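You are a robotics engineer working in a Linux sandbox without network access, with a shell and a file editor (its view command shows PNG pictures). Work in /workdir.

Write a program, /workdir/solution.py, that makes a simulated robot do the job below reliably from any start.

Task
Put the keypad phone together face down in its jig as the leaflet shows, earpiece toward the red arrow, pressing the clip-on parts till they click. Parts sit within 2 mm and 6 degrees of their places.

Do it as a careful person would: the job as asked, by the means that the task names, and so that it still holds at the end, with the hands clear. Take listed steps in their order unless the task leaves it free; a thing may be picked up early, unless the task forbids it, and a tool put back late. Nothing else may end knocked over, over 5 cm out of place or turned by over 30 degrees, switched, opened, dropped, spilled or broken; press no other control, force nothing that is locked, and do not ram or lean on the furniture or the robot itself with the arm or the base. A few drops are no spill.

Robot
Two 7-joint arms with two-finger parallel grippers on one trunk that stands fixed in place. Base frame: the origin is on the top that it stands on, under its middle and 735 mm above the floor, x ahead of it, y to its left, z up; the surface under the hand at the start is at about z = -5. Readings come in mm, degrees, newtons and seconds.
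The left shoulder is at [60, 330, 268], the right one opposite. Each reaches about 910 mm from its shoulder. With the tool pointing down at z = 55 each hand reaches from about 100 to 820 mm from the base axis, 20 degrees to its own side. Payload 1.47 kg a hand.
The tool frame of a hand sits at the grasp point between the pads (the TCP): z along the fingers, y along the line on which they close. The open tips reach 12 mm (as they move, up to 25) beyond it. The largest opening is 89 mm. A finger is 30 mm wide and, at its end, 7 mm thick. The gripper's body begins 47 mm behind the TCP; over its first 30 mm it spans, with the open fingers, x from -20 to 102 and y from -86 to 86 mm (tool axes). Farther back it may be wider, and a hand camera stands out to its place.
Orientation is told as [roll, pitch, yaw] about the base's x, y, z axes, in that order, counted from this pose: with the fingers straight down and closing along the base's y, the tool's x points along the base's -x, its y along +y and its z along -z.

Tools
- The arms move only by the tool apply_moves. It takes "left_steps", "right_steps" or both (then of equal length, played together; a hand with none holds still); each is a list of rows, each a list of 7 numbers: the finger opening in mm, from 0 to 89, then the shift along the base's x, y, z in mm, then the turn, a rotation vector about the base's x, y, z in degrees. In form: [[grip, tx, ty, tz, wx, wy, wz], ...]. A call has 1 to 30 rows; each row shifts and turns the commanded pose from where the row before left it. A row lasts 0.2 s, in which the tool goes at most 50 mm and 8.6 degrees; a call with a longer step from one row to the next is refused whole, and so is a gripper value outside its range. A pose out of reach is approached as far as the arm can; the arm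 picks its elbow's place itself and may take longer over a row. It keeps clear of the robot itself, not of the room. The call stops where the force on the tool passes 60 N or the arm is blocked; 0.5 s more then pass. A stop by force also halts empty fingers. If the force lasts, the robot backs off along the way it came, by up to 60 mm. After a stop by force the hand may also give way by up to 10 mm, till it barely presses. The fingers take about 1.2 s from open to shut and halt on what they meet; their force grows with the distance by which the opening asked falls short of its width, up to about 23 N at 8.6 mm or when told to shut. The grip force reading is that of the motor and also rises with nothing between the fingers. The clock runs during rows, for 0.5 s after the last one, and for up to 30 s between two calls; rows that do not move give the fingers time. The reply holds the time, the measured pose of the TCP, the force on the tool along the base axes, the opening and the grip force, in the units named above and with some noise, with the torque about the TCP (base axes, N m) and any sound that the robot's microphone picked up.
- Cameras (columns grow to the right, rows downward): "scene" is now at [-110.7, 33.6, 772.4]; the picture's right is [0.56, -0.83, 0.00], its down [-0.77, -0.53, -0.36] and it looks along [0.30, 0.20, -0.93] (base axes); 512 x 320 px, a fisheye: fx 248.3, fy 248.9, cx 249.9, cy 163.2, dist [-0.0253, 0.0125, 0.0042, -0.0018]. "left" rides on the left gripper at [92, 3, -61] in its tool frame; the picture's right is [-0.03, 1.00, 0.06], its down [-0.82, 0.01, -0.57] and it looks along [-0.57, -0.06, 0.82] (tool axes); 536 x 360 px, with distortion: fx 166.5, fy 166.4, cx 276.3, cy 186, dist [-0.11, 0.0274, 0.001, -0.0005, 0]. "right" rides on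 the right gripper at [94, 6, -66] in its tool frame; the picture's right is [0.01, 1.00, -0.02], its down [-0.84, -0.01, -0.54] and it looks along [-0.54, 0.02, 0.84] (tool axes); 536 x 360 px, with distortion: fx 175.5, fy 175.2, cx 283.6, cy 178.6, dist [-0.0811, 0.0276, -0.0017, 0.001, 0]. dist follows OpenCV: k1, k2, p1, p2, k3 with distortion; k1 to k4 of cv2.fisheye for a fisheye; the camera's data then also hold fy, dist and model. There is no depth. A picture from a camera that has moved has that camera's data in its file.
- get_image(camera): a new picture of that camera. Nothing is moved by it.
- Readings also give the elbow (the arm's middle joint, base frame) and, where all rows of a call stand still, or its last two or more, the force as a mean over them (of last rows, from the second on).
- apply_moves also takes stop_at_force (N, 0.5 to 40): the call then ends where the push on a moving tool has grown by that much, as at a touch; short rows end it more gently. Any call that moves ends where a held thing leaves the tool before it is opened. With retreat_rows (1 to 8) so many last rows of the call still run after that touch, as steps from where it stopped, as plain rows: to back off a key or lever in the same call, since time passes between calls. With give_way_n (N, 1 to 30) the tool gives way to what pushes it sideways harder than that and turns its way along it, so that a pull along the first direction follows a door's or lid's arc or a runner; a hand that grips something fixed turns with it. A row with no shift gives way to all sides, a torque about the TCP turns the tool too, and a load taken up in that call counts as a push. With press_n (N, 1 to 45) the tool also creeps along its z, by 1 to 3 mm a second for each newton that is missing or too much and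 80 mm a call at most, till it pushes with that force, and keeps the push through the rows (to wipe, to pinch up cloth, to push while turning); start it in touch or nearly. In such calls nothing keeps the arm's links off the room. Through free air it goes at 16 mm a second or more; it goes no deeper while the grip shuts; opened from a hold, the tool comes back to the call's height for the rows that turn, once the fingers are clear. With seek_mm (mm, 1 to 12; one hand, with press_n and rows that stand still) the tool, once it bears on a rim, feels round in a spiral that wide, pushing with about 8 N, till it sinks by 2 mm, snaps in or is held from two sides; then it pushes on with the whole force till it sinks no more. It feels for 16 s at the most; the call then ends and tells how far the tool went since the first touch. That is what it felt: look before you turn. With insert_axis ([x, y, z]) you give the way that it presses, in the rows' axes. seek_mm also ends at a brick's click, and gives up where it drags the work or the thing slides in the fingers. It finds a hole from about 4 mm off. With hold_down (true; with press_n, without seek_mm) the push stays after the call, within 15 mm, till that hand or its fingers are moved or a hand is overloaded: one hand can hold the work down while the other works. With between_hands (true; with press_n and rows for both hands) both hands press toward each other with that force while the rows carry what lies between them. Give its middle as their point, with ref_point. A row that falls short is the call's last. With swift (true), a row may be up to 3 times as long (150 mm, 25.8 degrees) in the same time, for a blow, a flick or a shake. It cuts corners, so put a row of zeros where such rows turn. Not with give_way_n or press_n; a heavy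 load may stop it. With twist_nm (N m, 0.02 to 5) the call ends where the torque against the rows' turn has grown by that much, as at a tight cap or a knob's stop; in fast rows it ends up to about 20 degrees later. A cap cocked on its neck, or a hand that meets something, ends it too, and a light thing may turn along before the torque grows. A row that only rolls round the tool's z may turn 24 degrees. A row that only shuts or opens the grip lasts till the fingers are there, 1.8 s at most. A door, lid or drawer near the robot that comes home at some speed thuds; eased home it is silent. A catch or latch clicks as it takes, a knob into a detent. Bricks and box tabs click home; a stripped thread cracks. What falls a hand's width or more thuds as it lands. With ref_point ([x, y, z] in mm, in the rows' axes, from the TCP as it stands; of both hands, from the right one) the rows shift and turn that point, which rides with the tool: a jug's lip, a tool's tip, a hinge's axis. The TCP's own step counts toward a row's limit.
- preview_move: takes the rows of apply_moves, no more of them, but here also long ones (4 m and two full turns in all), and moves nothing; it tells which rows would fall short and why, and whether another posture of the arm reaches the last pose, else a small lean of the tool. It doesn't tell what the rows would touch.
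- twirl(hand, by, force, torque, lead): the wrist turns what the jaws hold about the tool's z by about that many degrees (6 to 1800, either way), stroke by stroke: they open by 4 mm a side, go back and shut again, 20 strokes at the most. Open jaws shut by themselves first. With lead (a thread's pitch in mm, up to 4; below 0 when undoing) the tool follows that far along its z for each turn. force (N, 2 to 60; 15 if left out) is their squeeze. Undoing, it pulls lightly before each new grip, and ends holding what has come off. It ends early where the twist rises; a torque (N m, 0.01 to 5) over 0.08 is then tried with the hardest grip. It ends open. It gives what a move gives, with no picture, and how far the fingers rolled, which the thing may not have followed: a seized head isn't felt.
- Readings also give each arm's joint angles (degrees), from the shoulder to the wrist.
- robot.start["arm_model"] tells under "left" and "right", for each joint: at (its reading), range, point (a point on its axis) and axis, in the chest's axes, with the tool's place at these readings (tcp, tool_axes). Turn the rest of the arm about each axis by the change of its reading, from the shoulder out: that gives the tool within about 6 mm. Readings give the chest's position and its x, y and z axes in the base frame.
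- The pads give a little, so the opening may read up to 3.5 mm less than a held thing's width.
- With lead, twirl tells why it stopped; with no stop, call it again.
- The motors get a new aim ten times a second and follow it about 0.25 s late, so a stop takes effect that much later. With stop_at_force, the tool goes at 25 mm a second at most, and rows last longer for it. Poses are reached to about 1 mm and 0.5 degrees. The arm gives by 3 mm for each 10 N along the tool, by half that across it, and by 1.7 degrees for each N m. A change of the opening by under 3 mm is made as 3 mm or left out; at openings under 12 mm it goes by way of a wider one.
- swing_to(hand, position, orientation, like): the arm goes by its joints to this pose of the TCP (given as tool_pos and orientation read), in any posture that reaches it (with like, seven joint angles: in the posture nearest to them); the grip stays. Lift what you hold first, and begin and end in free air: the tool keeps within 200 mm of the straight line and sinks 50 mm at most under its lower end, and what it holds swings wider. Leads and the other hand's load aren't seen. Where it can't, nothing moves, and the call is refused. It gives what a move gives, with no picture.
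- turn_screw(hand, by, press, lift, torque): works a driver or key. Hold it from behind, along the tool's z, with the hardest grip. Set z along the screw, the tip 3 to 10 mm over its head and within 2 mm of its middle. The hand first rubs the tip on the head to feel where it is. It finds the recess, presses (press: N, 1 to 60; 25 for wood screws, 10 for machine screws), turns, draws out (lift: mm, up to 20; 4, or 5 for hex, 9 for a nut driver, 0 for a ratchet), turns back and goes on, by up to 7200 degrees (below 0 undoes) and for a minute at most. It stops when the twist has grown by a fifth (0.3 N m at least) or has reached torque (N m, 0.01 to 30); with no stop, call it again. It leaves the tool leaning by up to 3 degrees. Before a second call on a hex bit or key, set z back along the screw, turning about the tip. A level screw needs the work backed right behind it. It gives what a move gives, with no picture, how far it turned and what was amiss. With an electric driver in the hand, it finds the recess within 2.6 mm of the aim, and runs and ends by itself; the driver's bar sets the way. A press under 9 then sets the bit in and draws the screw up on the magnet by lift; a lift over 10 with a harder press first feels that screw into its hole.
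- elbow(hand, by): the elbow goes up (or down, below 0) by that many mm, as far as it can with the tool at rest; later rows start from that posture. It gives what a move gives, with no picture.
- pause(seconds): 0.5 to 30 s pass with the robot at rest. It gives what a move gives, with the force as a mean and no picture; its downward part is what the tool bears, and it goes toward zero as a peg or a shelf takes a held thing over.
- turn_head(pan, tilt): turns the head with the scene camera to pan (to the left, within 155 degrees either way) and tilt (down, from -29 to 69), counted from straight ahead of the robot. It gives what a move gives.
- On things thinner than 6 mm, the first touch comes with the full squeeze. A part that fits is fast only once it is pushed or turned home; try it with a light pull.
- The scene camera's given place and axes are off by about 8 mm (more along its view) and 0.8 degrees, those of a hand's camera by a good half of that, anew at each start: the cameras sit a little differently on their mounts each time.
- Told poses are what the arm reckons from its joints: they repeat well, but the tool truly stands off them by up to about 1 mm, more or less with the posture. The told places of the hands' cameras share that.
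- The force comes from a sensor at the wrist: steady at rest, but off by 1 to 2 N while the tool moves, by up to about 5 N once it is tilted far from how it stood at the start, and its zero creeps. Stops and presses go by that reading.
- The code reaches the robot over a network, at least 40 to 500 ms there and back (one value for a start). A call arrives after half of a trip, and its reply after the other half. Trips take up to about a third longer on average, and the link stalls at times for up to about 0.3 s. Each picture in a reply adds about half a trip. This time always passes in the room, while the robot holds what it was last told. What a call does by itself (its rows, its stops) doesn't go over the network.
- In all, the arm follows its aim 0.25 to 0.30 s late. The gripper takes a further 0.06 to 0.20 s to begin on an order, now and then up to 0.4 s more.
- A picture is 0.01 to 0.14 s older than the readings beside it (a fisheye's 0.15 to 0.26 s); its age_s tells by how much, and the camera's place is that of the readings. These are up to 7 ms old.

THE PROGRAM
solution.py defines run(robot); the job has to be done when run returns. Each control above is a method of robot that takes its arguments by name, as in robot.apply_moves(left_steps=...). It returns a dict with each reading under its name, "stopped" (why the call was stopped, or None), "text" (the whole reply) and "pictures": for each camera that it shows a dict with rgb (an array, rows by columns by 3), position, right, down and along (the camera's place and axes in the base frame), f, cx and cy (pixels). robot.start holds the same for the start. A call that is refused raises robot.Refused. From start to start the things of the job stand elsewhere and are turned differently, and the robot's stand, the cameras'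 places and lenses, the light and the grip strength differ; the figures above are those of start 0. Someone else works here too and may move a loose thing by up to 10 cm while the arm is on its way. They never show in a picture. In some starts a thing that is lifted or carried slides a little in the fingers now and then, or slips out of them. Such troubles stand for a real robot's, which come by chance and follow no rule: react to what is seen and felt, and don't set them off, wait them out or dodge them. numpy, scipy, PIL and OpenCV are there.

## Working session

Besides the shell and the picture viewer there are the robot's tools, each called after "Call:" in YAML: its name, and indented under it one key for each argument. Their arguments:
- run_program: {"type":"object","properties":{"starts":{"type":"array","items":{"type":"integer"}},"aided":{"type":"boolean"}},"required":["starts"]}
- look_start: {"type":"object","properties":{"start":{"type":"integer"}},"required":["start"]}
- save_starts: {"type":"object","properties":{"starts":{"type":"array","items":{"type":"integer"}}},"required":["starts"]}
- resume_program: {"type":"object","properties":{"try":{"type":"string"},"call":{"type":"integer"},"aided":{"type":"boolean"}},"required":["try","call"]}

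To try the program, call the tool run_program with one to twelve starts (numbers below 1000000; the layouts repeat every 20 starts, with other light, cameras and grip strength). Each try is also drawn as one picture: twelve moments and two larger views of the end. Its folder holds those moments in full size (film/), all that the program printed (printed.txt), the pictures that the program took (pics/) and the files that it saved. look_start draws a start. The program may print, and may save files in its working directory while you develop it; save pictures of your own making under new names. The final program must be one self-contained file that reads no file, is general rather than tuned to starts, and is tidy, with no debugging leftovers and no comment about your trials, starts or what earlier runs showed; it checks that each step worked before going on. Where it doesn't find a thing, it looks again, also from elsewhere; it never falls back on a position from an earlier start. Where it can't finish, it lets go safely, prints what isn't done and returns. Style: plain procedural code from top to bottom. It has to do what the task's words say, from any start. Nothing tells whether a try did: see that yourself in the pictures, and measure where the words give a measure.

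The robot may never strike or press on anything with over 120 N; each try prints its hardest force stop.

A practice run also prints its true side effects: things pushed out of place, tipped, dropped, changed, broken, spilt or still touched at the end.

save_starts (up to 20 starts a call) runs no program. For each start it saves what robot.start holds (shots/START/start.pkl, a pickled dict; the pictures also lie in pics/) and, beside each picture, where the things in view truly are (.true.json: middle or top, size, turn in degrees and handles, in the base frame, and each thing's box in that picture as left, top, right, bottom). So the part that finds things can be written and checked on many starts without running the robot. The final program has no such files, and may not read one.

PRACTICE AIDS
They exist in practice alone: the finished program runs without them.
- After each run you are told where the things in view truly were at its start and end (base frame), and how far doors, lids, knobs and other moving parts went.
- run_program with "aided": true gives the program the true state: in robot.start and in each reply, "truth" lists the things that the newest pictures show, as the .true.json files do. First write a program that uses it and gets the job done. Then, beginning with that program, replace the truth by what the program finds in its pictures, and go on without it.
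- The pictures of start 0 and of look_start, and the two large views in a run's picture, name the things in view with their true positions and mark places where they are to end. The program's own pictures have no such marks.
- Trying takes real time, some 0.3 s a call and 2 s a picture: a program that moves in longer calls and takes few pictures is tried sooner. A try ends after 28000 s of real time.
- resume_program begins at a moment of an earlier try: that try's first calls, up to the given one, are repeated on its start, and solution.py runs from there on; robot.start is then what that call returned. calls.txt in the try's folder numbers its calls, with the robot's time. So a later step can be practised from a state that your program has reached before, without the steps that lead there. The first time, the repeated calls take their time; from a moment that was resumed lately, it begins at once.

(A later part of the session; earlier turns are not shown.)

```bash
cd /workdir && cat src/i_job.py
```

```text
# ---------------------------------------------------------------- keeping clear of things

MAP_CORNER, MAP_SIZE = np.array([0, -700]), np.array([900, 1400])


def map_cells(points):
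    return tuple(np.clip(np.round(points[:, :2] - MAP_CORNER), 0, MAP_SIZE - 1).astype(int).T)


def height_map(cell, without, margin, lowest=0, pedestals=False):
    """For each square millimetre, the top of what is known to stand within the margin of it."""
    loose = [pair for pair in others(cell["places"], without) if pair[0] not in cell["seated"]]
    points = np.concatenate([placed(frame, SURFACES[name]) for name, frame in assembly(cell) + loose]
                            + pedestals * list(cell["pedestals"].values()))
    heights = np.full(MAP_SIZE, cell["floor"] + lowest, np.float32)
    np.maximum.at(heights, map_cells(points), points[:, 2])
    return cv2.dilate(heights, np.ones((2 * margin + 1,) * 2))


def box_points(low, high):
    return np.stack(np.meshgrid(*np.linspace(low, high, 7).T), -1).reshape(-1, 3)


def hand_points(opening):
    """Points all over the fingers, the gripper's body, its camera and the wrist."""
    boxes = gripper_boxes(opening) + [((-110, -25, 45), (-20, 25, 80)), ((-45, -45, 95), (45, 45, 280))]
    return np.concatenate([box_points(*box) for box in boxes])


def clearance(heights, tool, points):
    """How far the hand can sink before one of the points that ride with it touches something."""
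    points = placed(tool, points)
    return (points[:, 2] - heights[map_cells(points)]).min()


def loaded_points(cell, hand):
    name, held = cell["load"]
    return np.concatenate([hand_points(opening_of(cell, hand)), placed(held, SURFACES[name] * (1, 1, 0)),
                           placed(held, SURFACES[name])])


# ---------------------------------------------------------------- taking, carrying and setting down

SPARE, FULL_SQUEEZE = 5, 11


def width_across(name, jaws):
    return SIZES[name][0 if jaws % 180 else 1]


def grasp_on(name, jaws):
    """The hand's pose in the frame of the part that it is to put in."""
    step = STEPS[name]
    return level_pose((*step["shift"], step["tips"] + tip_reach(width_across(name, jaws))), jaws)


def like_poses(name, frame):
    return [frame @ level_pose((0, 0, 0), turn) for turn in range(0, 360, STEPS[name]["repeats"])]


def choose_grasp(cell, name, hands=SIDES):
    """The hand, the jaws' yaw and the one of the part's like poses that suit both its place and its seat."""
    seat = seat_of(cell, name)
    options = [(hand, jaws, frame) for hand in hands for jaws in STEPS[name]["jaws"]
               for frame in like_poses(name, cell["places"][name])]

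    def cost(hand, jaws, frame):
        tools = [level_pose(place[:3, 3], yaw_of(place)) @ grasp_on(name, jaws) for place in (frame, seat)]
        turn = yaw_of(seat) - yaw_of(frame)
        return (sum(strain(cell, hand, tool) for tool in tools) + 8 * (hand != cell["working"])
                + abs(wrapped(2 * turn)) / 9 + abs(wrapped(turn)) / 30
                + abs(wrapped(yaw_of(tools[0]) - yaw_of(cell["aim"][hand]))) / 60)

    return min(options, key=lambda option: cost(*option))


def lower(cell, hand, goal, speed=12):
    """Lower the hand to the goal with care; after a touch it backs off a little. Tells how far short it is."""
    if move(cell, hand, goal, speed, touch=4):
        move(cell, hand, raised(cell["aim"][hand], 1), 10)
    return hand_pose(cell, hand)[2, 3] - goal[2, 3]


def settle(cell, hand, goal):
    """The arm comes to rest up to a millimetre off its aim, anew each time: bob till it is at the goal."""
    for _ in range(6):
        if np.all(np.abs(between(goal, hand_pose(cell, hand))[:3]) < (0.8, 0.6, 0.3)):
            return
        move(cell, hand, raised(goal, 3), 15)
        lower(cell, hand, goal, 8)


def close_on(cell, hand, name, goal, width):
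    """Close the fingers, which stand at the goal, on a part, and note how it sits in them."""
    squeeze, frame = STEPS[name]["squeeze"], cell["places"][name]
    cell["handled"].add(name)
    set_grip(cell, hand, width - (squeeze or FULL_SQUEEZE))
    move(cell, hand, cell["aim"][hand], rest=1)
    say("grip", hand, opening_of(cell, hand), between(goal, hand_pose(cell, hand))[:3].round(1), np.linalg.norm(force_on(cell, hand)).round())  #D
    held = np.linalg.solve(hand_pose(cell, hand), frame)
    held[:3, :3] = goal[:3, :3].T @ frame[:3, :3]
    cell["load"], cell["width"] = (name, pose((0, -middle_of(name, held)[1], 0)) @ held), opening_of(cell, hand)
    if abs(opening_of(cell, hand) - width) > 2.5 + squeeze:
        release(cell, hand)
        raise Trouble(f"the fingers didn't close on the {name}")


def grip(cell, hand, name, goal, width, short):
    """Take hold of a part at the goal, or so many millimetres short of it. Tells whether the fingers got there."""
    cell["grip"][hand] = width + SPARE
    hop(cell, hand, goal @ pose((0, 0, SIZES[name][2] + 10)))
    left = lower(cell, hand, goal)
    if left > short:
        say("  blocked", round(left, 1))  #D
        cell["bumps"].append(goal)
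        return False
    if left < 1:
        settle(cell, hand, goal)
    close_on(cell, hand, name, goal, width)
    return True


def pick(cell, name):
    """Take a part the way it is to be put in. Tells whether it lay so that this could be done."""
    hand, jaws, frame = choose_grasp(cell, name, [cell["working"]])
    cell["places"][name] = frame
    goal, width = frame @ grasp_on(name, jaws), width_across(name, jaws)
    heights = height_map(cell, name, 2, pedestals=STEPS[name]["thin"])
    lift = max(0, 0.3 - clearance(heights, goal, hand_points(width + SPARE - 3)))
    side = EDGES[name][EDGES[name][:, 0] > SIZES[name][0] / 2 - 0.5, 2].max()
    depth = side - STEPS[name]["tips"] - lift
    upright = lies_flat(name, frame) or (SIZES[name].max() > 35 and frame[2, 2] > 0.975)
    if (not upright or strain(cell, hand, goal) >= 100 or depth < 2.4
            or not grip(cell, hand, name, raised(goal, lift), width, np.clip(depth - 2, 0.8, side / 2))):
        return False
    if abs(opening_of(cell, hand) - width) > abs(opening_of(cell, hand) - width_across(name, jaws + 90)) + 0.1:
        release(cell, hand)
        cell["places"][name] = frame @ level_pose((0, 0, 0), 90)
        raise Trouble(f"the {name} lies crosswise")
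    return True


def lift_load(cell, hand, goal):
    """Raise the load with care, and let go of it if it doesn't come freely."""
    if move(cell, hand, goal, 20, touch=6) and move(cell, hand, goal, 8, touch=6):
        release(cell, hand)
        raise Trouble("the part is caught")


def carry(cell, hand, goal):
    """Bring the loaded hand over the goal, just above what stands on the way, so that nothing can fall far."""
    heights, points = height_map(cell, cell["load"][0], 9, PEDESTAL, True), loaded_points(cell, hand)
    start = cell["aim"][hand]
    path = [start, *path_to(cell, hand, start, at_level(goal, start[2, 3]), 70)]
    lifts = [4 - clearance(heights, tool, points) for tool in path]
    path = [raised(tool, max(lift - 3 * max(abs(row - index) - 1, 0) for row, lift in enumerate(lifts)))
            for index, tool in enumerate(path)]
    lift_load(cell, hand, path[0])
    follow(cell, hand, path + path[-1:])


def release(cell, hand, slack=6):
    """Let go of the load, note where it is, and draw the fingers back."""
    name, held = cell["load"]
    cell["places"][name], cell["load"] = hand_pose(cell, hand) @ held, None
    set_grip(cell, hand, opening_of(cell, hand) + slack)
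    move(cell, hand, raised(cell["aim"][hand], SIZES[name][2] + 8), 25)


def pitch_to_right(held):
    """The hand's turn about its jaws' axis that sets the held part upright, from -45 to 315 degrees."""
    return (np.degrees(np.arctan2(-held[0, 2], held[2, 2])) + 45) % 360 - 45


def misgiving(cell, tool):
    """What speaks against a pose of the hand that is like others at which the fingers met something."""
    return sum(40 * (bump[:3, 1] @ tool[:3, 1]) ** 2 * np.exp(-np.linalg.norm(bump[:3, 3] - tool[:3, 3]) / 25)
               for bump in cell["bumps"])


def rough_grasps(cell, name, frame):
    """Ways to take a part however it lies, the best first: (cost, hand, the hand's pose, width, depth of the grip)."""
    heights, options = height_map(cell, name, 1, pedestals=STEPS[name]["thin"]), []
    crowded = [height_map(cell, name, margin, pedestals=True) for margin in (2, 8)]
    for turn in range(0, 360, 30 if SIZES[name].max() < 35 else 90):
        axis = (frame @ level_pose((0, 0, 0), turn))[:3, 0]
        width = np.ptp(placed(frame, EDGES[name]) @ axis)
        if width > 70 or abs(axis[2]) > 0.65:
            continue
        over = (level_pose(middle_of(name, frame), np.degrees(np.arctan2(-axis[0], axis[1])))
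                @ pose(turn=(np.degrees(np.arcsin(axis[2])), 0, 0)))
        pitch = pitch_to_right(np.linalg.solve(over, frame))
        over = over @ pose(turn=(0, -10 * (pitch > 135), 0))
        body, fingers = placed(np.linalg.solve(over, frame), EDGES[name]), hand_points(width + SPARE - 3)
        body = body[abs(body[:, 1]) > width / 2 - 1]
        for shift in np.linspace(-1, 1, 13) * (body[:, 0].max() + 10) * (0.3 if STEPS[name]["squeeze"] else 1):
            sides = body[abs(body[:, 0] - shift) < 14, 2]
            depth = max(np.ptp(sides), 3) + 1
            tool = over @ pose((shift, 0, sides.max() - depth + tip_reach(width)))
            lift = max(0, 0.4 - clearance(heights, tool, fingers))
            tool, depth = tool @ pose((0, 0, lift)), depth - lift
            cost = (8 * max(3 - depth, 0) + 100 * (depth < 2 + 0.4 * STEPS[name]["thin"]) + 15 * abs(axis[2])
                    + abs(shift + 10 * (pitch > 45)) / 4 + 30 * (pitch > 225) + misgiving(cell, tool)
                    + 45 * (turn % min(STEPS[name]["repeats"], 90) > 0)
                    + sum(12 * (clearance(crowd, tool, fingers) < -2.5) for crowd in crowded))
            options += [(cost + strain(cell, hand, tool) + 15 * (hand != cell["working"]), hand, tool, width, depth)
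                        for hand in SIDES]
    return sorted((option for option in options if option[0] < 100), key=lambda option: option[0])


def set_down(cell, hand):
    """Lay a large load back on its pedestal, any other on a free spot, as nearly upright as the hand can turn it."""
    name, held = cell["load"]
    points, heights = loaded_points(cell, hand), height_map(cell, name, 22, pedestals=True)
    lean = pose(turn=(0, np.clip(pitch_to_right(held), -15, 65) if pitch_to_right(held) < 225 else 0, 0))
    turn = level_pose((0, 0, 0), yaw_of(cell["bench"]) + 90 + 90 * SIDES[hand]) @ lean
    foot = np.r_[middle_of(name, turn @ held)[:2], placed(turn, points)[:, 2].min()]
    spots = at_height(placed(cell["bench"], list(product(range(-280, 281, 20), (100, -125), [0])))[:, :2], cell["floor"])
    options = [(10 * -clearance(heights, tool, points) + 2 * max(200 - tool[0, 3], 0), tool)
               for tool in (pose(spot - foot) @ turn for spot in spots)]
    if SIZES[name].max() > 35 and name in cell["pedestals"] and held[2, 2] > 0.9:
        home = *cell["pedestals"][name].mean(0)[:2], cell["floor"] + PEDESTAL
        options += [(-20, level_pose(home, yaw_of(cell["bench"]) + yaw) @ np.linalg.inv(held)) for yaw in (0, 180)]

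    def cost(extra, tool):
        tried = sum(np.linalg.norm(tool[:2, 3] - spot) < 50 for spot in cell["spots"])
        return (extra + strain(cell, hand, tool) + 10 * tried ** 2 + 100 * (reach_of(hand, tool[:3, 3]) < 6 * tilt_of(tool))
                + np.linalg.norm(between(cell["aim"][hand], tool)) / 20)

    goal = min(options, key=lambda option: cost(*option))[1]
    say("set down", name, np.linalg.solve(cell["bench"], goal)[:2, 3].round(), "pitch", round(pitch_to_right(held)), "cost", round(min(cost(*o) for o in options)))  #D
    cell["spots"].append(goal[:2, 3])
    carry(cell, hand, level_pose(goal[:3, 3], yaw_of(goal)))
    carry(cell, hand, goal)
    lower(cell, hand, raised(goal, -4 - PEDESTAL), 8)
    release(cell, hand)


def pushes(cell, name):
    """Ways to push a part to where the fingers have more room: (cost, hand, the hand's pose, direction, length)."""
    frame, heights = cell["places"][name], height_map(cell, name, 1, pedestals=True)
    solid, fingers = cv2.erode(height_map(cell, name, 2, pedestals=True), np.ones((5, 5))), hand_points(0)
    for way, length in product(level_pose(middle_of(name, frame), yaw_of(frame)) @ turns_about_z(45), (8, 20, 45, 90)):
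        body = placed(np.linalg.solve(way, frame), EDGES[name])
        back = body[body[:, 1] < body[:, 1].min() + 2]
        shifts = [pose(step * way[:3, 1]) for step in np.linspace(0, length, 10)]
        room = [min(0, clearance(solid, shift @ frame, EDGES[name])) for shift in shifts]
        outcome = min((grasp[0] for grasp in rough_grasps(cell, name, shifts[-1] @ frame)), default=100)
        for aside in (-12, 0, 12):
            tool = way @ pose((aside, body[:, 1].min() - 9, body[:, 2].min() + tip_reach(0)))
            lift = max(0, *(0.5 - clearance(heights, shift @ tool, fingers) for shift in shifts))
            depth = back[:, 2].max() - body[:, 2].min() - lift
            cost = (outcome + 60 * max(2 - depth, 0) + 30 * (room[0] - min(room)) + (length + abs(aside)) / 4
                    + misgiving(cell, tool))
            for hand, start in product(SIDES, (tool @ level_pose((0, 0, lift), yaw) for yaw in (0, 180))):
                yield cost + strain(cell, hand, start) + 15 * (hand != cell["working"]), hand, start, way[:3, 1], length


def push(cell, name):
    """Push a part with the shut fingers, the best way that there is."""
    _, hand, start, way, length = min(pushes(cell, name), key=lambda option: option[0])
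    say("push", name, hand, (length * way[:2]).round(), "cost", round(_))  #D
    use(cell, hand)
    cell["grip"][hand] = 0
    cell["bumps"].append(start)
    hop(cell, hand, raised(start, 20))
    lower(cell, hand, start)
    move(cell, hand, pose((length + 1.5) * way) @ cell["aim"][hand], 10, touch=4)
    cell["places"][name] = pose((hand_pose(cell, hand) - start)[:3, 3] * (1, 1, 0)) @ cell["places"][name]
    move(cell, hand, pose(-2 * way) @ cell["aim"][hand], 10)
    move(cell, hand, raised(cell["aim"][hand], 20), 25)


def slide_back(cell, name):
    """Drag a thin part toward its pedestal under the shut fingers.

    Where it juts over the jig they bear on that edge, which levers the other one up onto the pedestal.
    """
    hand, frame, jig, width = cell["working"], cell["places"][name], cell["places"]["jig"], SIZES[name][0]
    home = cell["pedestals"][name].mean(0)
    outward = jig[:3, 0] * np.sign(jig[:3, 0] @ (home - jig[:3, 3]))
    inner, spot, outer = sorted(placed(frame, np.outer((-0.5, 0, 0.5), (width, 0, 0))), key=lambda edge: edge @ outward)
    jut, way = (SIZES["jig"][0] / 2 - (inner - jig[:3, 3]) @ outward) / frame[2, 2], (home - spot) * (1, 1, 0)
    stops, sunk = [way * min(1, 28 / np.linalg.norm(way))], outer[2] < cell["floor"] + PEDESTAL - 2
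    if jut > (3 if sunk else 8):
        spot, stops = inner + 4 * (jut > 15) * outward, [-4 * outward, min(jut - 2.5, 45) * outward]
    elif sunk and jut > -4:
        stops = [-10 * outward]
    say("slide", name, "jut", round(jut), np.linalg.solve(jig[:3, :3], stops[-1])[:2].round())  #D
    over = min((level_pose(spot + (0, 0, 15 + tip_reach(0)), yaw_of(frame) + jaws) for jaws in (90, 270)),
               key=lambda tool: strain(cell, hand, tool))
    cell["grip"][hand], cell["places"][name] = 0, pose(stops[-1]) @ frame
    cell["handled"].add(name)
    hop(cell, hand, over)
    move(cell, hand, at_level(over, cell["floor"] + tip_reach(0)), 6, touch=3)
    start = cell["aim"][hand]
    for stop in stops:
        path = path_to(cell, hand, cell["aim"][hand], at_level(pose(stop) @ start, cell["aim"][hand][2, 3]), 10)[:26]
        play(cell, hand, [cell["aim"][hand]] * 3 + path + path[-1:] * 2, press_n=3)
        say("  slid", between(start, cell["aim"][hand])[:3].round(1), force_on(cell, hand), cell["reading"]["stopped"] or "")  #D
    move(cell, hand, raised(cell["aim"][hand], 20), 15)


def lay_out(cell, name):
    """Take a part that lies askew, overturned or hemmed in, and lay it down where it is free."""
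    for _ in range(4):
        grasps = rough_grasps(cell, name, cell["places"][name])
        if not grasps:
            break
        _, hand, tool, width, depth = grasps[0]
        say("lay out", name, hand, "cost", round(_), "width", round(width), "depth", round(depth, 1), "tilt", round(tilt_of(tool)))  #D
        use(cell, hand)
        if grip(cell, hand, name, tool, width, max(depth - 1.5 - STEPS[name]["thin"], 0.8)):
            return set_down(cell, hand)
    if STEPS[name]["thin"] and name in cell["pedestals"]:
        slide_back(cell, name)
    else:
        push(cell, name)


# ---------------------------------------------------------------- putting a part in

HARDEST_PRESS = 48


def seat_of(cell, name):
    host = STEPS[name]["host"]
    host_seat = STEPS[host]["seat"] if host in STEPS else np.eye(4)
    return cell["places"]["jig"] @ cell["seated"].get(host, host_seat) @ np.linalg.solve(host_seat, STEPS[name]["seat"])


def sight(cell, hand):
    """Measure in one picture the seat and how the load sits in the hand."""
    (name, held), tool = cell["load"], hand_pose(cell, hand)
    tag(name + " sight")  #D
    views = [take_view(cell, hand)]
    if not track_jig(cell, views, 0.1, [(name, tool @ held)]):
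        raise Trouble("the jig has been moved")
    firm = fit(views, name, tool @ held, (0.1, 0.1, 0.05, 0.2, 0.2, 0.05), assembly(cell), (1, 1, 1))
    slid = fit(views, name, firm, (3, 3, 3, 3, 3, 0.1), assembly(cell), (3, 2, 2, 1, 1, 1))
    scores = [agreement(views, name, frame, assembly(cell)) for frame in (firm, slid)]
    frame = slid if scores[1] > max(scores[0], LIKELY) + 0.12 else firm if scores[0] > 0.45 else tool @ held
    say("  sight", DBG["jig"], "held", between(tool @ held, firm).round(1), np.array(scores), f"SLID {between(tool @ held, slid).round(1)}" if frame is slid else "", off(name, frame) if truth(name) else ""); DBG["views"][-1]["scene"] = assembly(cell) + [(name, frame)]  #D
    cell["load"] = name, np.linalg.solve(tool, frame)


def insert(cell, hand):
    """Dab the load on its seat till it sinks in, each time where the opening most likely is."""
    name, held = cell["load"]
    step, goal = STEPS[name], seat_of(cell, name) @ np.linalg.inv(held)
    if np.linalg.norm(between(cell["aim"][hand], goal)) < 7:
        lift_load(cell, hand, at_level(cell["aim"][hand], goal[2, 3] + step["depth"] + 3))
    else:
        for lead in sorted({step["lead"], 0}, reverse=True):
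            carry(cell, hand, pose(lead * cell["places"]["jig"][:3, 1]) @ goal)
        lower(cell, hand, raised(goal, step["depth"] + 3))
    sight(cell, hand)
    goal = seat_of(cell, name) @ np.linalg.inv(cell["load"][1])
    # Clips, or fingers that land on the shell's rim, stop a part short: then only the aim tells that it is right.
    stop = max(1.5 * step["clips"], -clearance(height_map(cell, name, 1), goal, hand_points(opening_of(cell, hand) + 2)))
    offsets = np.stack(np.meshgrid(*[np.linspace(-3, 3, 61)] * 2), -1)
    chances = (1 + ((offsets / (0.7, 0.5)) ** 2).sum(2)) ** -1.5
    for dab in range(12):
        best = offsets.reshape(-1, 2)[cv2.GaussianBlur(chances, (0, 0), 3.5).argmax()]
        aim = raised(goal @ level_pose((*best, 0), (0, 0, 0.25, -0.25)[dab % 4]), step["depth"] + 3)
        follow(cell, hand, [raised(cell["aim"][hand], 2), at_level(aim, max(aim[2, 3], cell["aim"][hand][2, 3] + 1))])
        move(cell, hand, at_level(aim, goal[2, 3] - 2), 3, touch=2.5)
        reached = between(goal, hand_pose(cell, hand))
        say("  dab", best, reached[[0, 1, 2, 5]].round(1), round(stop, 1))  #D
        centred = reached[2] < stop + 0.8 and np.abs(reached[:2]).max() < 0.4 + 0.05 * dab
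        if cell["clicks"] or centred or reached[2] < 0.45 * step["depth"]:
            return
        inside = 1 / (1 + np.exp((np.abs(offsets - reached[:2]) - 0.4) / 0.08))
        chances *= 1 - 0.9 * inside.prod(2) * (reached[2] > stop + 0.8)


def press(cell, hand):
    """Press down harder and harder, giving way to the sides, till there is a click."""
    for _ in range(30):
        force = force_on(cell, hand)
        if cell["clicks"] or force[2] > HARDEST_PRESS:
            break
        move(cell, hand, pose((*0.15 * force[:2], -1.5)) @ cell["aim"][hand], 4)
    say("    press", _, force_on(cell, hand))  #D


def pat_home(cell, hand, name):
    """Feel the height of a part in its seat, and press it if it clips on. Tells whether it is home."""
    step = STEPS[name]
    spot = *np.divide(step["shift"], 4), step["pat"] + tip_reach(0)
    spots = [seat_of(cell, name) @ level_pose(spot, yaw) for yaw in (0, 180)]
    goal = min(spots, key=lambda spot: strain(cell, hand, spot) + abs(between(cell["aim"][hand], spot)[5]) / 60)
    cell["grip"][hand] = 0
    hop(cell, hand, raised(goal, 10))
    move(cell, hand, raised(goal, -3), 5, touch=4)
    if step["clips"] and not cell["clicks"]:
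        say("  pat", between(goal, hand_pose(cell, hand))[:3].round(1))  #D
        press(cell, hand)
        move(cell, hand, raised(goal, 5), 15)
        move(cell, hand, raised(goal, -3), 5, touch=4)
    excess = between(goal, hand_pose(cell, hand))[2]
    say("  pat", between(goal, hand_pose(cell, hand))[:3].round(1))  #D
    move(cell, hand, raised(goal, 10), 15)
    return -1 < excess < 0.9 or (step["clips"] and cell["clicks"] > 0)


def sits(cell, name):
    """Whether the part was seen lying in its seat."""
    misses = [np.abs(between(seat_of(cell, name), frame)) for frame in like_poses(name, cell["places"][name])]
    say("  sits?", min((between(seat_of(cell, name), frame) for frame in like_poses(name, cell["places"][name])), key=lambda m: abs(m[5]))) if misses[0][:2].max() < 15 else 0  #D
    return any(np.all(miss < np.multiply((1.5, 1.5, 3.5, 9, 9, 5), 3 if cell["clicks"] else 1)) for miss in misses)


def free_hand(cell):
    """Lay down what the working hand still holds, or open it where it has lost its load."""
    hand = cell["working"]
    if not cell["load"]:
        return
    if "left the tool" in cell["reading"]["text"] or opening_of(cell, hand) < cell["width"] - 3:
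        release(cell, hand)
    else:
        set_down(cell, hand)


def uncover(cell, name):
    """Move a large part that isn't on its pedestal, since a missing one may lie under it."""
    large = [other for other in STEPS if other != name and other not in cell["seated"] and SIZES[other][1] > 100]
    for other in large:
        locate(cell, other)
        if not on_pedestal(cell, other):
            return lay_out(cell, other)


def pending(cell):
    return [name for name in STEPS if name not in cell["seated"]]


def work_on(cell, name):
    """Look at a part and take the next step toward its seat. Tells whether another part's turn has come."""
    try:
        locate(cell, name)
    except Missing:
        uncover(cell, name)
        raise
    hand = cell["working"]
    if pending(cell)[0] != name:
        return True
    if sits(cell, name) and pat_home(cell, hand, name):
        frame = min(like_poses(name, cell["places"][name]), key=lambda like: abs(between(seat_of(cell, name), like)[5]))
        cell["seated"][name] = at_level(np.linalg.solve(cell["places"]["jig"], frame), STEPS[name]["seat"][2, 3])
    elif pick(cell, name):
        cell["clicks"] = 0
        insert(cell, hand)
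        release(cell, hand, STEPS[name]["slack"])
    else:
        lay_out(cell, name)
        cell["checked"] = None
    return name in cell["seated"]


def persist(cell, label, attempts, action, *arguments):
    """Repeat an action, freeing the hand after each trouble, till it tells that it has worked."""
    for attempt in range(attempts):
        try:
            snapshot(cell, label); tag(label); say("==", label) if attempt == 0 else 0  #D
            free_hand(cell)
            if action(cell, *arguments):
                return
        except (Trouble, cell["robot"].Refused) as trouble:
            print(f"{label}: {trouble}")
            cell["checked"] = None
    raise Trouble(f"{label}: no success in {attempts} attempts")
```

```bash
cd /workdir && cat src/a_head.py src/c_table.py src/z_run.py src/f_motion.py
```

```text
"""Assemble the keypad phone face down in its jig, in the order of the leaflet."""
from itertools import product

import cv2
import numpy as np
from scipy import fft
from scipy.spatial import cKDTree
from scipy.spatial.transform import Rotation



# ---------------------------------------------------------------- the steps of the leaflet

def fitting(host, seat, depth, tips, pat, jaws=(90, 270), repeats=360, shift=(0, 0), slack=6, lead=0, squeeze=0,
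            hollow=0, clips=False, thin=False):
    """How a part goes in.

    host, seat: the part that guides it, and its place over the jig's plate; depth: how far it sinks in.
    tips, shift: how far above its foot and off its middle the fingers take it; jaws: their yaws.
    pat: the height, over its foot, at which shut fingers meet it; repeats: the turn after which it is the same.
    slack: how much the fingers may open at the seat; lead: how far ahead of it its way in begins.
    squeeze: how much a soft part may be narrowed; hollow: how far its pedestal may reach up into it.
    clips: whether it has to be pressed till it clicks; thin: whether it can only be taken while it lies flat.
    """
    return {"host": host, "seat": pose(np.add(seat, (0, 0, PLATE))), "depth": depth, "tips": tips, "pat": pat,
            "jaws": jaws, "repeats": repeats, "shift": shift, "slack": slack, "lead": lead,
            "squeeze": squeeze, "hollow": hollow, "clips": clips, "thin": thin}


STEPS = {
    "front shell": fitting("jig", (0, 0, 0), 3, 0.7, 2, thin=True),
    "red call key": fitting("front shell", (-17.5, -4, 0), 2, 2.2, 7.7, jaws=(0, 180), repeats=180, shift=(8, 0)),
    "green call key": fitting("front shell", (17.5, -4, 0), 2, 2.2, 7.7, jaws=(0, 180), repeats=180, shift=(-8, 0)),
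    "round menu key": fitting("front shell", (0, -4, 0), 2, 2.2, 7.7, jaws=(0, 180), repeats=3),
    "keypad": fitting("front shell", (0, -33.5, 0), 2, 1.5, 7.7, squeeze=1),
    "display": fitting("front shell", (0, 28.1, 0), 2, 4, 7.7),
    "earpiece": fitting("front shell", (0, 55, 2.2), 2, 2, 5.3, jaws=(90,), repeats=180, shift=(0, 9.5), slack=3,
                        lead=20),
    "circuit board": fitting("front shell", (0, 0, 7.9), 3, -2, 3.2, thin=True),
    "ringer speaker": fitting("circuit board", (0, -42, 10), 2, 2.2, 5.3, repeats=180, clips=True),
    "camera": fitting("circuit board", (0, 45.2, 10), 2, 2.2, 5.4, repeats=90, clips=True),
    "rear frame": fitting("front shell", (0, 0, 4.8), 5, 0.7, 7.8, hollow=8, clips=True),
    "battery": fitting("rear frame", (0, 2.1, 12.9), 5.4, 0.7, 6, clips=True),
    "back cover": fitting("rear frame", (0, 0, 12.7), 5.4, 0.7, 8, hollow=7, clips=True),
}
HOSTS = {step["host"] for step in STEPS.values()}


# ---------------------------------------------------------------- the job

def look_round(cell):
    """Calibrate the cameras of both hands and note where the parts lie."""
    views = []
    for hand in ("right", "left"):
        if hand not in cell["mount"]:
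            calibrate(cell, hand)
        cell.setdefault("bench", cell["places"]["jig"])
        views += sweep(cell, hand, True)
    survey(cell, views, STEPS)
    return True


def withdraw(cell):
    """Take both hands clear of the bench."""
    for hand in hands_in_turn(cell):
        park(cell, hand)
    return True


def run(robot):
    cell = {"robot": robot, "reading": robot.start, "grip": dict.fromkeys(SIDES, 89), "working": None, "load": None,
            "width": 0, "mount": {}, "blur": dict.fromkeys(SIDES, 0.9), "floor": TABLE_Z + 8, "floors": {}, "checked": None,
            "places": {}, "pedestals": {}, "seated": {"jig": np.eye(4)}, "clicks": 0,
            "spots": [], "barred": [], "bumps": [], "sought": set(), "handled": set()}
    cell["aim"] = {hand: hand_pose(cell, hand) for hand in SIDES}
    resumed = resume(cell)  #D
    try:
        if not resumed:  #D
            persist(cell, "parking", 3, withdraw)  #D
            persist(cell, "looking round", 4, look_round)  #D
        #F persist(cell, "parking", 3, withdraw)
        #F persist(cell, "looking round", 4, look_round)
        for _ in range(2 * len(STEPS)):
            for name in pending(cell)[:1]:
                cell["clicks"] = 0
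                persist(cell, name, 16, work_on, name)
            if DBG.get("last") in cell["seated"]: break  #D
    except Trouble as trouble:
        print(f"Giving up ({trouble}).")
    print("Not put in: " + ", ".join(pending(cell)) if pending(cell) else "The phone is put together.")
    try:
        persist(cell, "parking", 3, withdraw)
    except Trouble:
        print("The hands could not be taken clear.")


# ---------------------------------------------------------------- moving the arms
# A hand's frame lies at its TCP and has the base's axes while roll, pitch and yaw are zero:
# the fingers hang along -z and close along y, and the camera stands toward -x.

SIDES = {"left": 1, "right": -1}
SHOULDERS = {hand: np.array([60, 330 * side]) for hand, side in SIDES.items()}
NEAREST, FARTHEST = 228, 700
TABLE_Z = -5
ROW_TIME = 0.2
PLAY = np.array([1, 1, 1, 0.5, 0.5, 0.5])


class Trouble(Exception):
    """A step did not go as planned."""


class Missing(Trouble):
    """A part was looked for in vain."""


def tip_reach(opening):
    """How far the finger tips reach beyond the TCP; they swing on 55 mm links."""
    return np.sqrt(55 ** 2 - (opening / 2 - 9.04) ** 2) - 30.04


def hand_pose(cell, hand):
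    turn = Rotation.from_euler("xyz", cell["reading"][f"{hand}_orientation"], degrees=True)
    return pose(cell["reading"][f"{hand}_tool_pos"], turn.as_rotvec(degrees=True))


def force_on(cell, hand):
    return np.array(cell["reading"][f"{hand}_force"])


def opening_of(cell, hand):
    return cell["reading"][f"{hand}_grip_width"]


def reach_of(hand, point):
    return np.linalg.norm(point[:2] - SHOULDERS[hand])


def bearing_of(hand, point):
    return np.degrees(np.arctan2(*(point[:2] - SHOULDERS[hand])[::-1]))


def twist_of(hand, frame):
    """The wrist's turn from the middle of its range, which ends near 175 degrees either way."""
    return wrapped(yaw_of(frame) - bearing_of(hand, frame[:3, 3]) - 180)


def path_to(cell, hand, start, goal, speed):
    """Poses, a row apart, along the straight line to the goal; the wrist turns the way it has room to."""
    turn = wrapped(yaw_of(goal) - yaw_of(start))
    if abs(turn) > 20:
        joint = SIDES[hand] * cell["reading"][f"{hand}_joint angles"][6]
        turn = (twist_of(hand, goal) - joint - wrapped(twist_of(hand, start) - joint)
                + bearing_of(hand, goal[:3, 3]) - bearing_of(hand, start[:3, 3]))
    leans = [between(level_pose((0, 0, 0), yaw_of(frame)), frame)[3:] for frame in (start, goal)]
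    shift, lean = goal[:3, 3] - start[:3, 3], leans[1] - leans[0]
    rows = max(np.linalg.norm(shift) / (speed * ROW_TIME), (abs(turn) + np.linalg.norm(lean)) / 8, 1)
    return [level_pose(start[:3, 3] + share * shift, yaw_of(start) + share * turn) @ pose(turn=leans[0] + share * lean)
            for share in np.linspace(0, 1, int(np.ceil(rows)) + 1)[1:]]


def play(cell, hand, poses, **options):
    """Send the steps from pose to pose as the rows of one call."""
    rows = [np.r_[cell["grip"][hand], b[:3, 3] - a[:3, 3],
                  Rotation.from_matrix(b[:3, :3] @ a[:3, :3].T).as_rotvec(degrees=True)].tolist()
            for a, b in zip(poses, poses[1:])]
    reply = cell["reading"] = cell["robot"].apply_moves(**{f"{hand}_steps": rows}, **options)
    cell["clicks"] += "snap" in reply["text"] or "click" in reply["text"]
    cell["aim"][hand] = hand_pose(cell, hand)
    return reply


def follow(cell, hand, path, touch=None):
    """Go through the poses. With a touch force (N), stop at a touch and tell whether there was one."""
    for first in range(0, len(path), 30):
        poses = [cell["aim"][hand], *path[first:first + 30]]
        reply = play(cell, hand, poses, **({"stop_at_force": touch} if touch else {}))
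        aim, reached = poses[-1], hand_pose(cell, hand)
        touched = bool(reply["stopped"]) and "as much as was asked" in reply["text"]
        if touched:
            line = aim[:3, 3] - poses[0][:3, 3]
            share = np.clip((reached[:3, 3] - poses[0][:3, 3]) @ line / (line @ line + 1e-9), 0, 1)
            aim = moved(poses[0], share * between(poses[0], aim))
        elif reply["stopped"]:
            raise Trouble(reply["stopped"])
        elif "out of reach" in reply["text"] and np.linalg.norm(between(aim, reached)) > 3:
            cell["barred"].append((hand, path[-1]))
            play(cell, hand, [reached, *path_to(cell, hand, reached, poses[0], 70)[:5]])
            raise Trouble(f"the {hand} hand fell short of its aim")
        # The arm misses its aim within its play; gentle descents learn by how much, other moves only what is beyond.
        miss = between(aim, reached) * (np.linalg.norm(force_on(cell, hand)) < 5)
        cell["aim"][hand] = moved(aim, miss - np.clip(miss, -PLAY, PLAY) * (0.6 if touch else 1))
        if touched:
            return True
    return False


def move(cell, hand, goal, speed=200, touch=None, rest=0):
    """Go straight to the goal at a speed in mm/s, and stand still there for so many rows."""
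    return follow(cell, hand, path_to(cell, hand, cell["aim"][hand], goal, speed) + [goal] * rest, touch)


def raised(frame, by):
    return pose((0, 0, by)) @ frame


def at_level(frame, z):
    return raised(frame, z - frame[2, 3])


def set_grip(cell, hand, opening):
    cell["grip"][hand] = float(np.clip(opening, 0, 89))
    move(cell, hand, cell["aim"][hand])


def straighten(cell, hand, safe):
    """Swing an arm that has twisted out of its upright plane back into it, so that its elbow keeps off the walls."""
    _, lean, upper, bend, lower, wrist, _ = cell["reading"][f"{hand}_joint angles"]
    drift, here = max(abs(upper), abs(lower)), cell["aim"][hand]
    if drift < 20:
        return
    # The hand sags on the way, the more so the farther the arm has to swing.
    over = at_level(here, max(here[2, 3], safe + 0.7 * (drift - 15)))
    move(cell, hand, over)
    like = [-SIDES[hand] * bearing_of(hand, over[:3, 3]), lean * np.cos(np.radians(upper)), 0, bend, 0, abs(wrist),
            SIDES[hand] * twist_of(hand, over)]
    cell["reading"] = cell["robot"].swing_to(
        hand=hand, position=over[:3, 3].tolist(), like=[float(angle) for angle in like],
        orientation=Rotation.from_matrix(over[:3, :3]).as_euler("xyz", degrees=True).tolist())
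    say("straighten", hand, round(upper), round(lower), "->", np.round(cell["reading"][f"{hand}_joint angles"])[[2, 4]], between(over, hand_pose(cell, hand))[:3].round(1), cell["reading"]["stopped"] or "") if drift > 40 or cell["reading"]["stopped"] else 0  #D
    cell["aim"][hand] = hand_pose(cell, hand)
    move(cell, hand, here, 60, rest=1)


def hop(cell, hand, goal):
    """Take the empty hand to the goal over the top of everything on the bench; long ways go in legs."""
    start = cell["aim"][hand]
    safe = cell["floor"] + 48 + tip_reach(min(opening_of(cell, hand), cell["grip"][hand]))
    if start[2, 3] < safe - 3:
        move(cell, hand, at_level(start, safe), 60)
    over = at_level(goal, max(safe, goal[2, 3]))
    for legs in range(int(np.linalg.norm((goal - start)[:2, 3]) / 170) + 1, 0, -1):
        path = path_to(cell, hand, cell["aim"][hand], over, 200) + [over, over]
        follow(cell, hand, np.array_split(path, legs)[0])
        straighten(cell, hand, safe)
    if goal[2, 3] < safe:
        move(cell, hand, goal, 40, rest=1)


def park(cell, hand):
    """Take the hand up and to its own side, out of the other one's way."""
    if cell["aim"][hand][2, 3] < 170:
        hop(cell, hand, at_level(cell["aim"][hand], 170))
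    hop(cell, hand, level_pose((420, 20 + 460 * SIDES[hand], 370), 160 * SIDES[hand]))


def use(cell, hand):
    """Let this hand work; the other one makes room first."""
    if cell["working"] not in (None, hand):
        park(cell, cell["working"])
        cell["checked"] = None
    cell["working"], cell["floor"] = hand, cell["floors"].get(hand, cell["floor"])
    if "jig" in cell["places"]:
        cell["places"]["jig"] = at_level(cell["places"]["jig"], cell["floor"])
```

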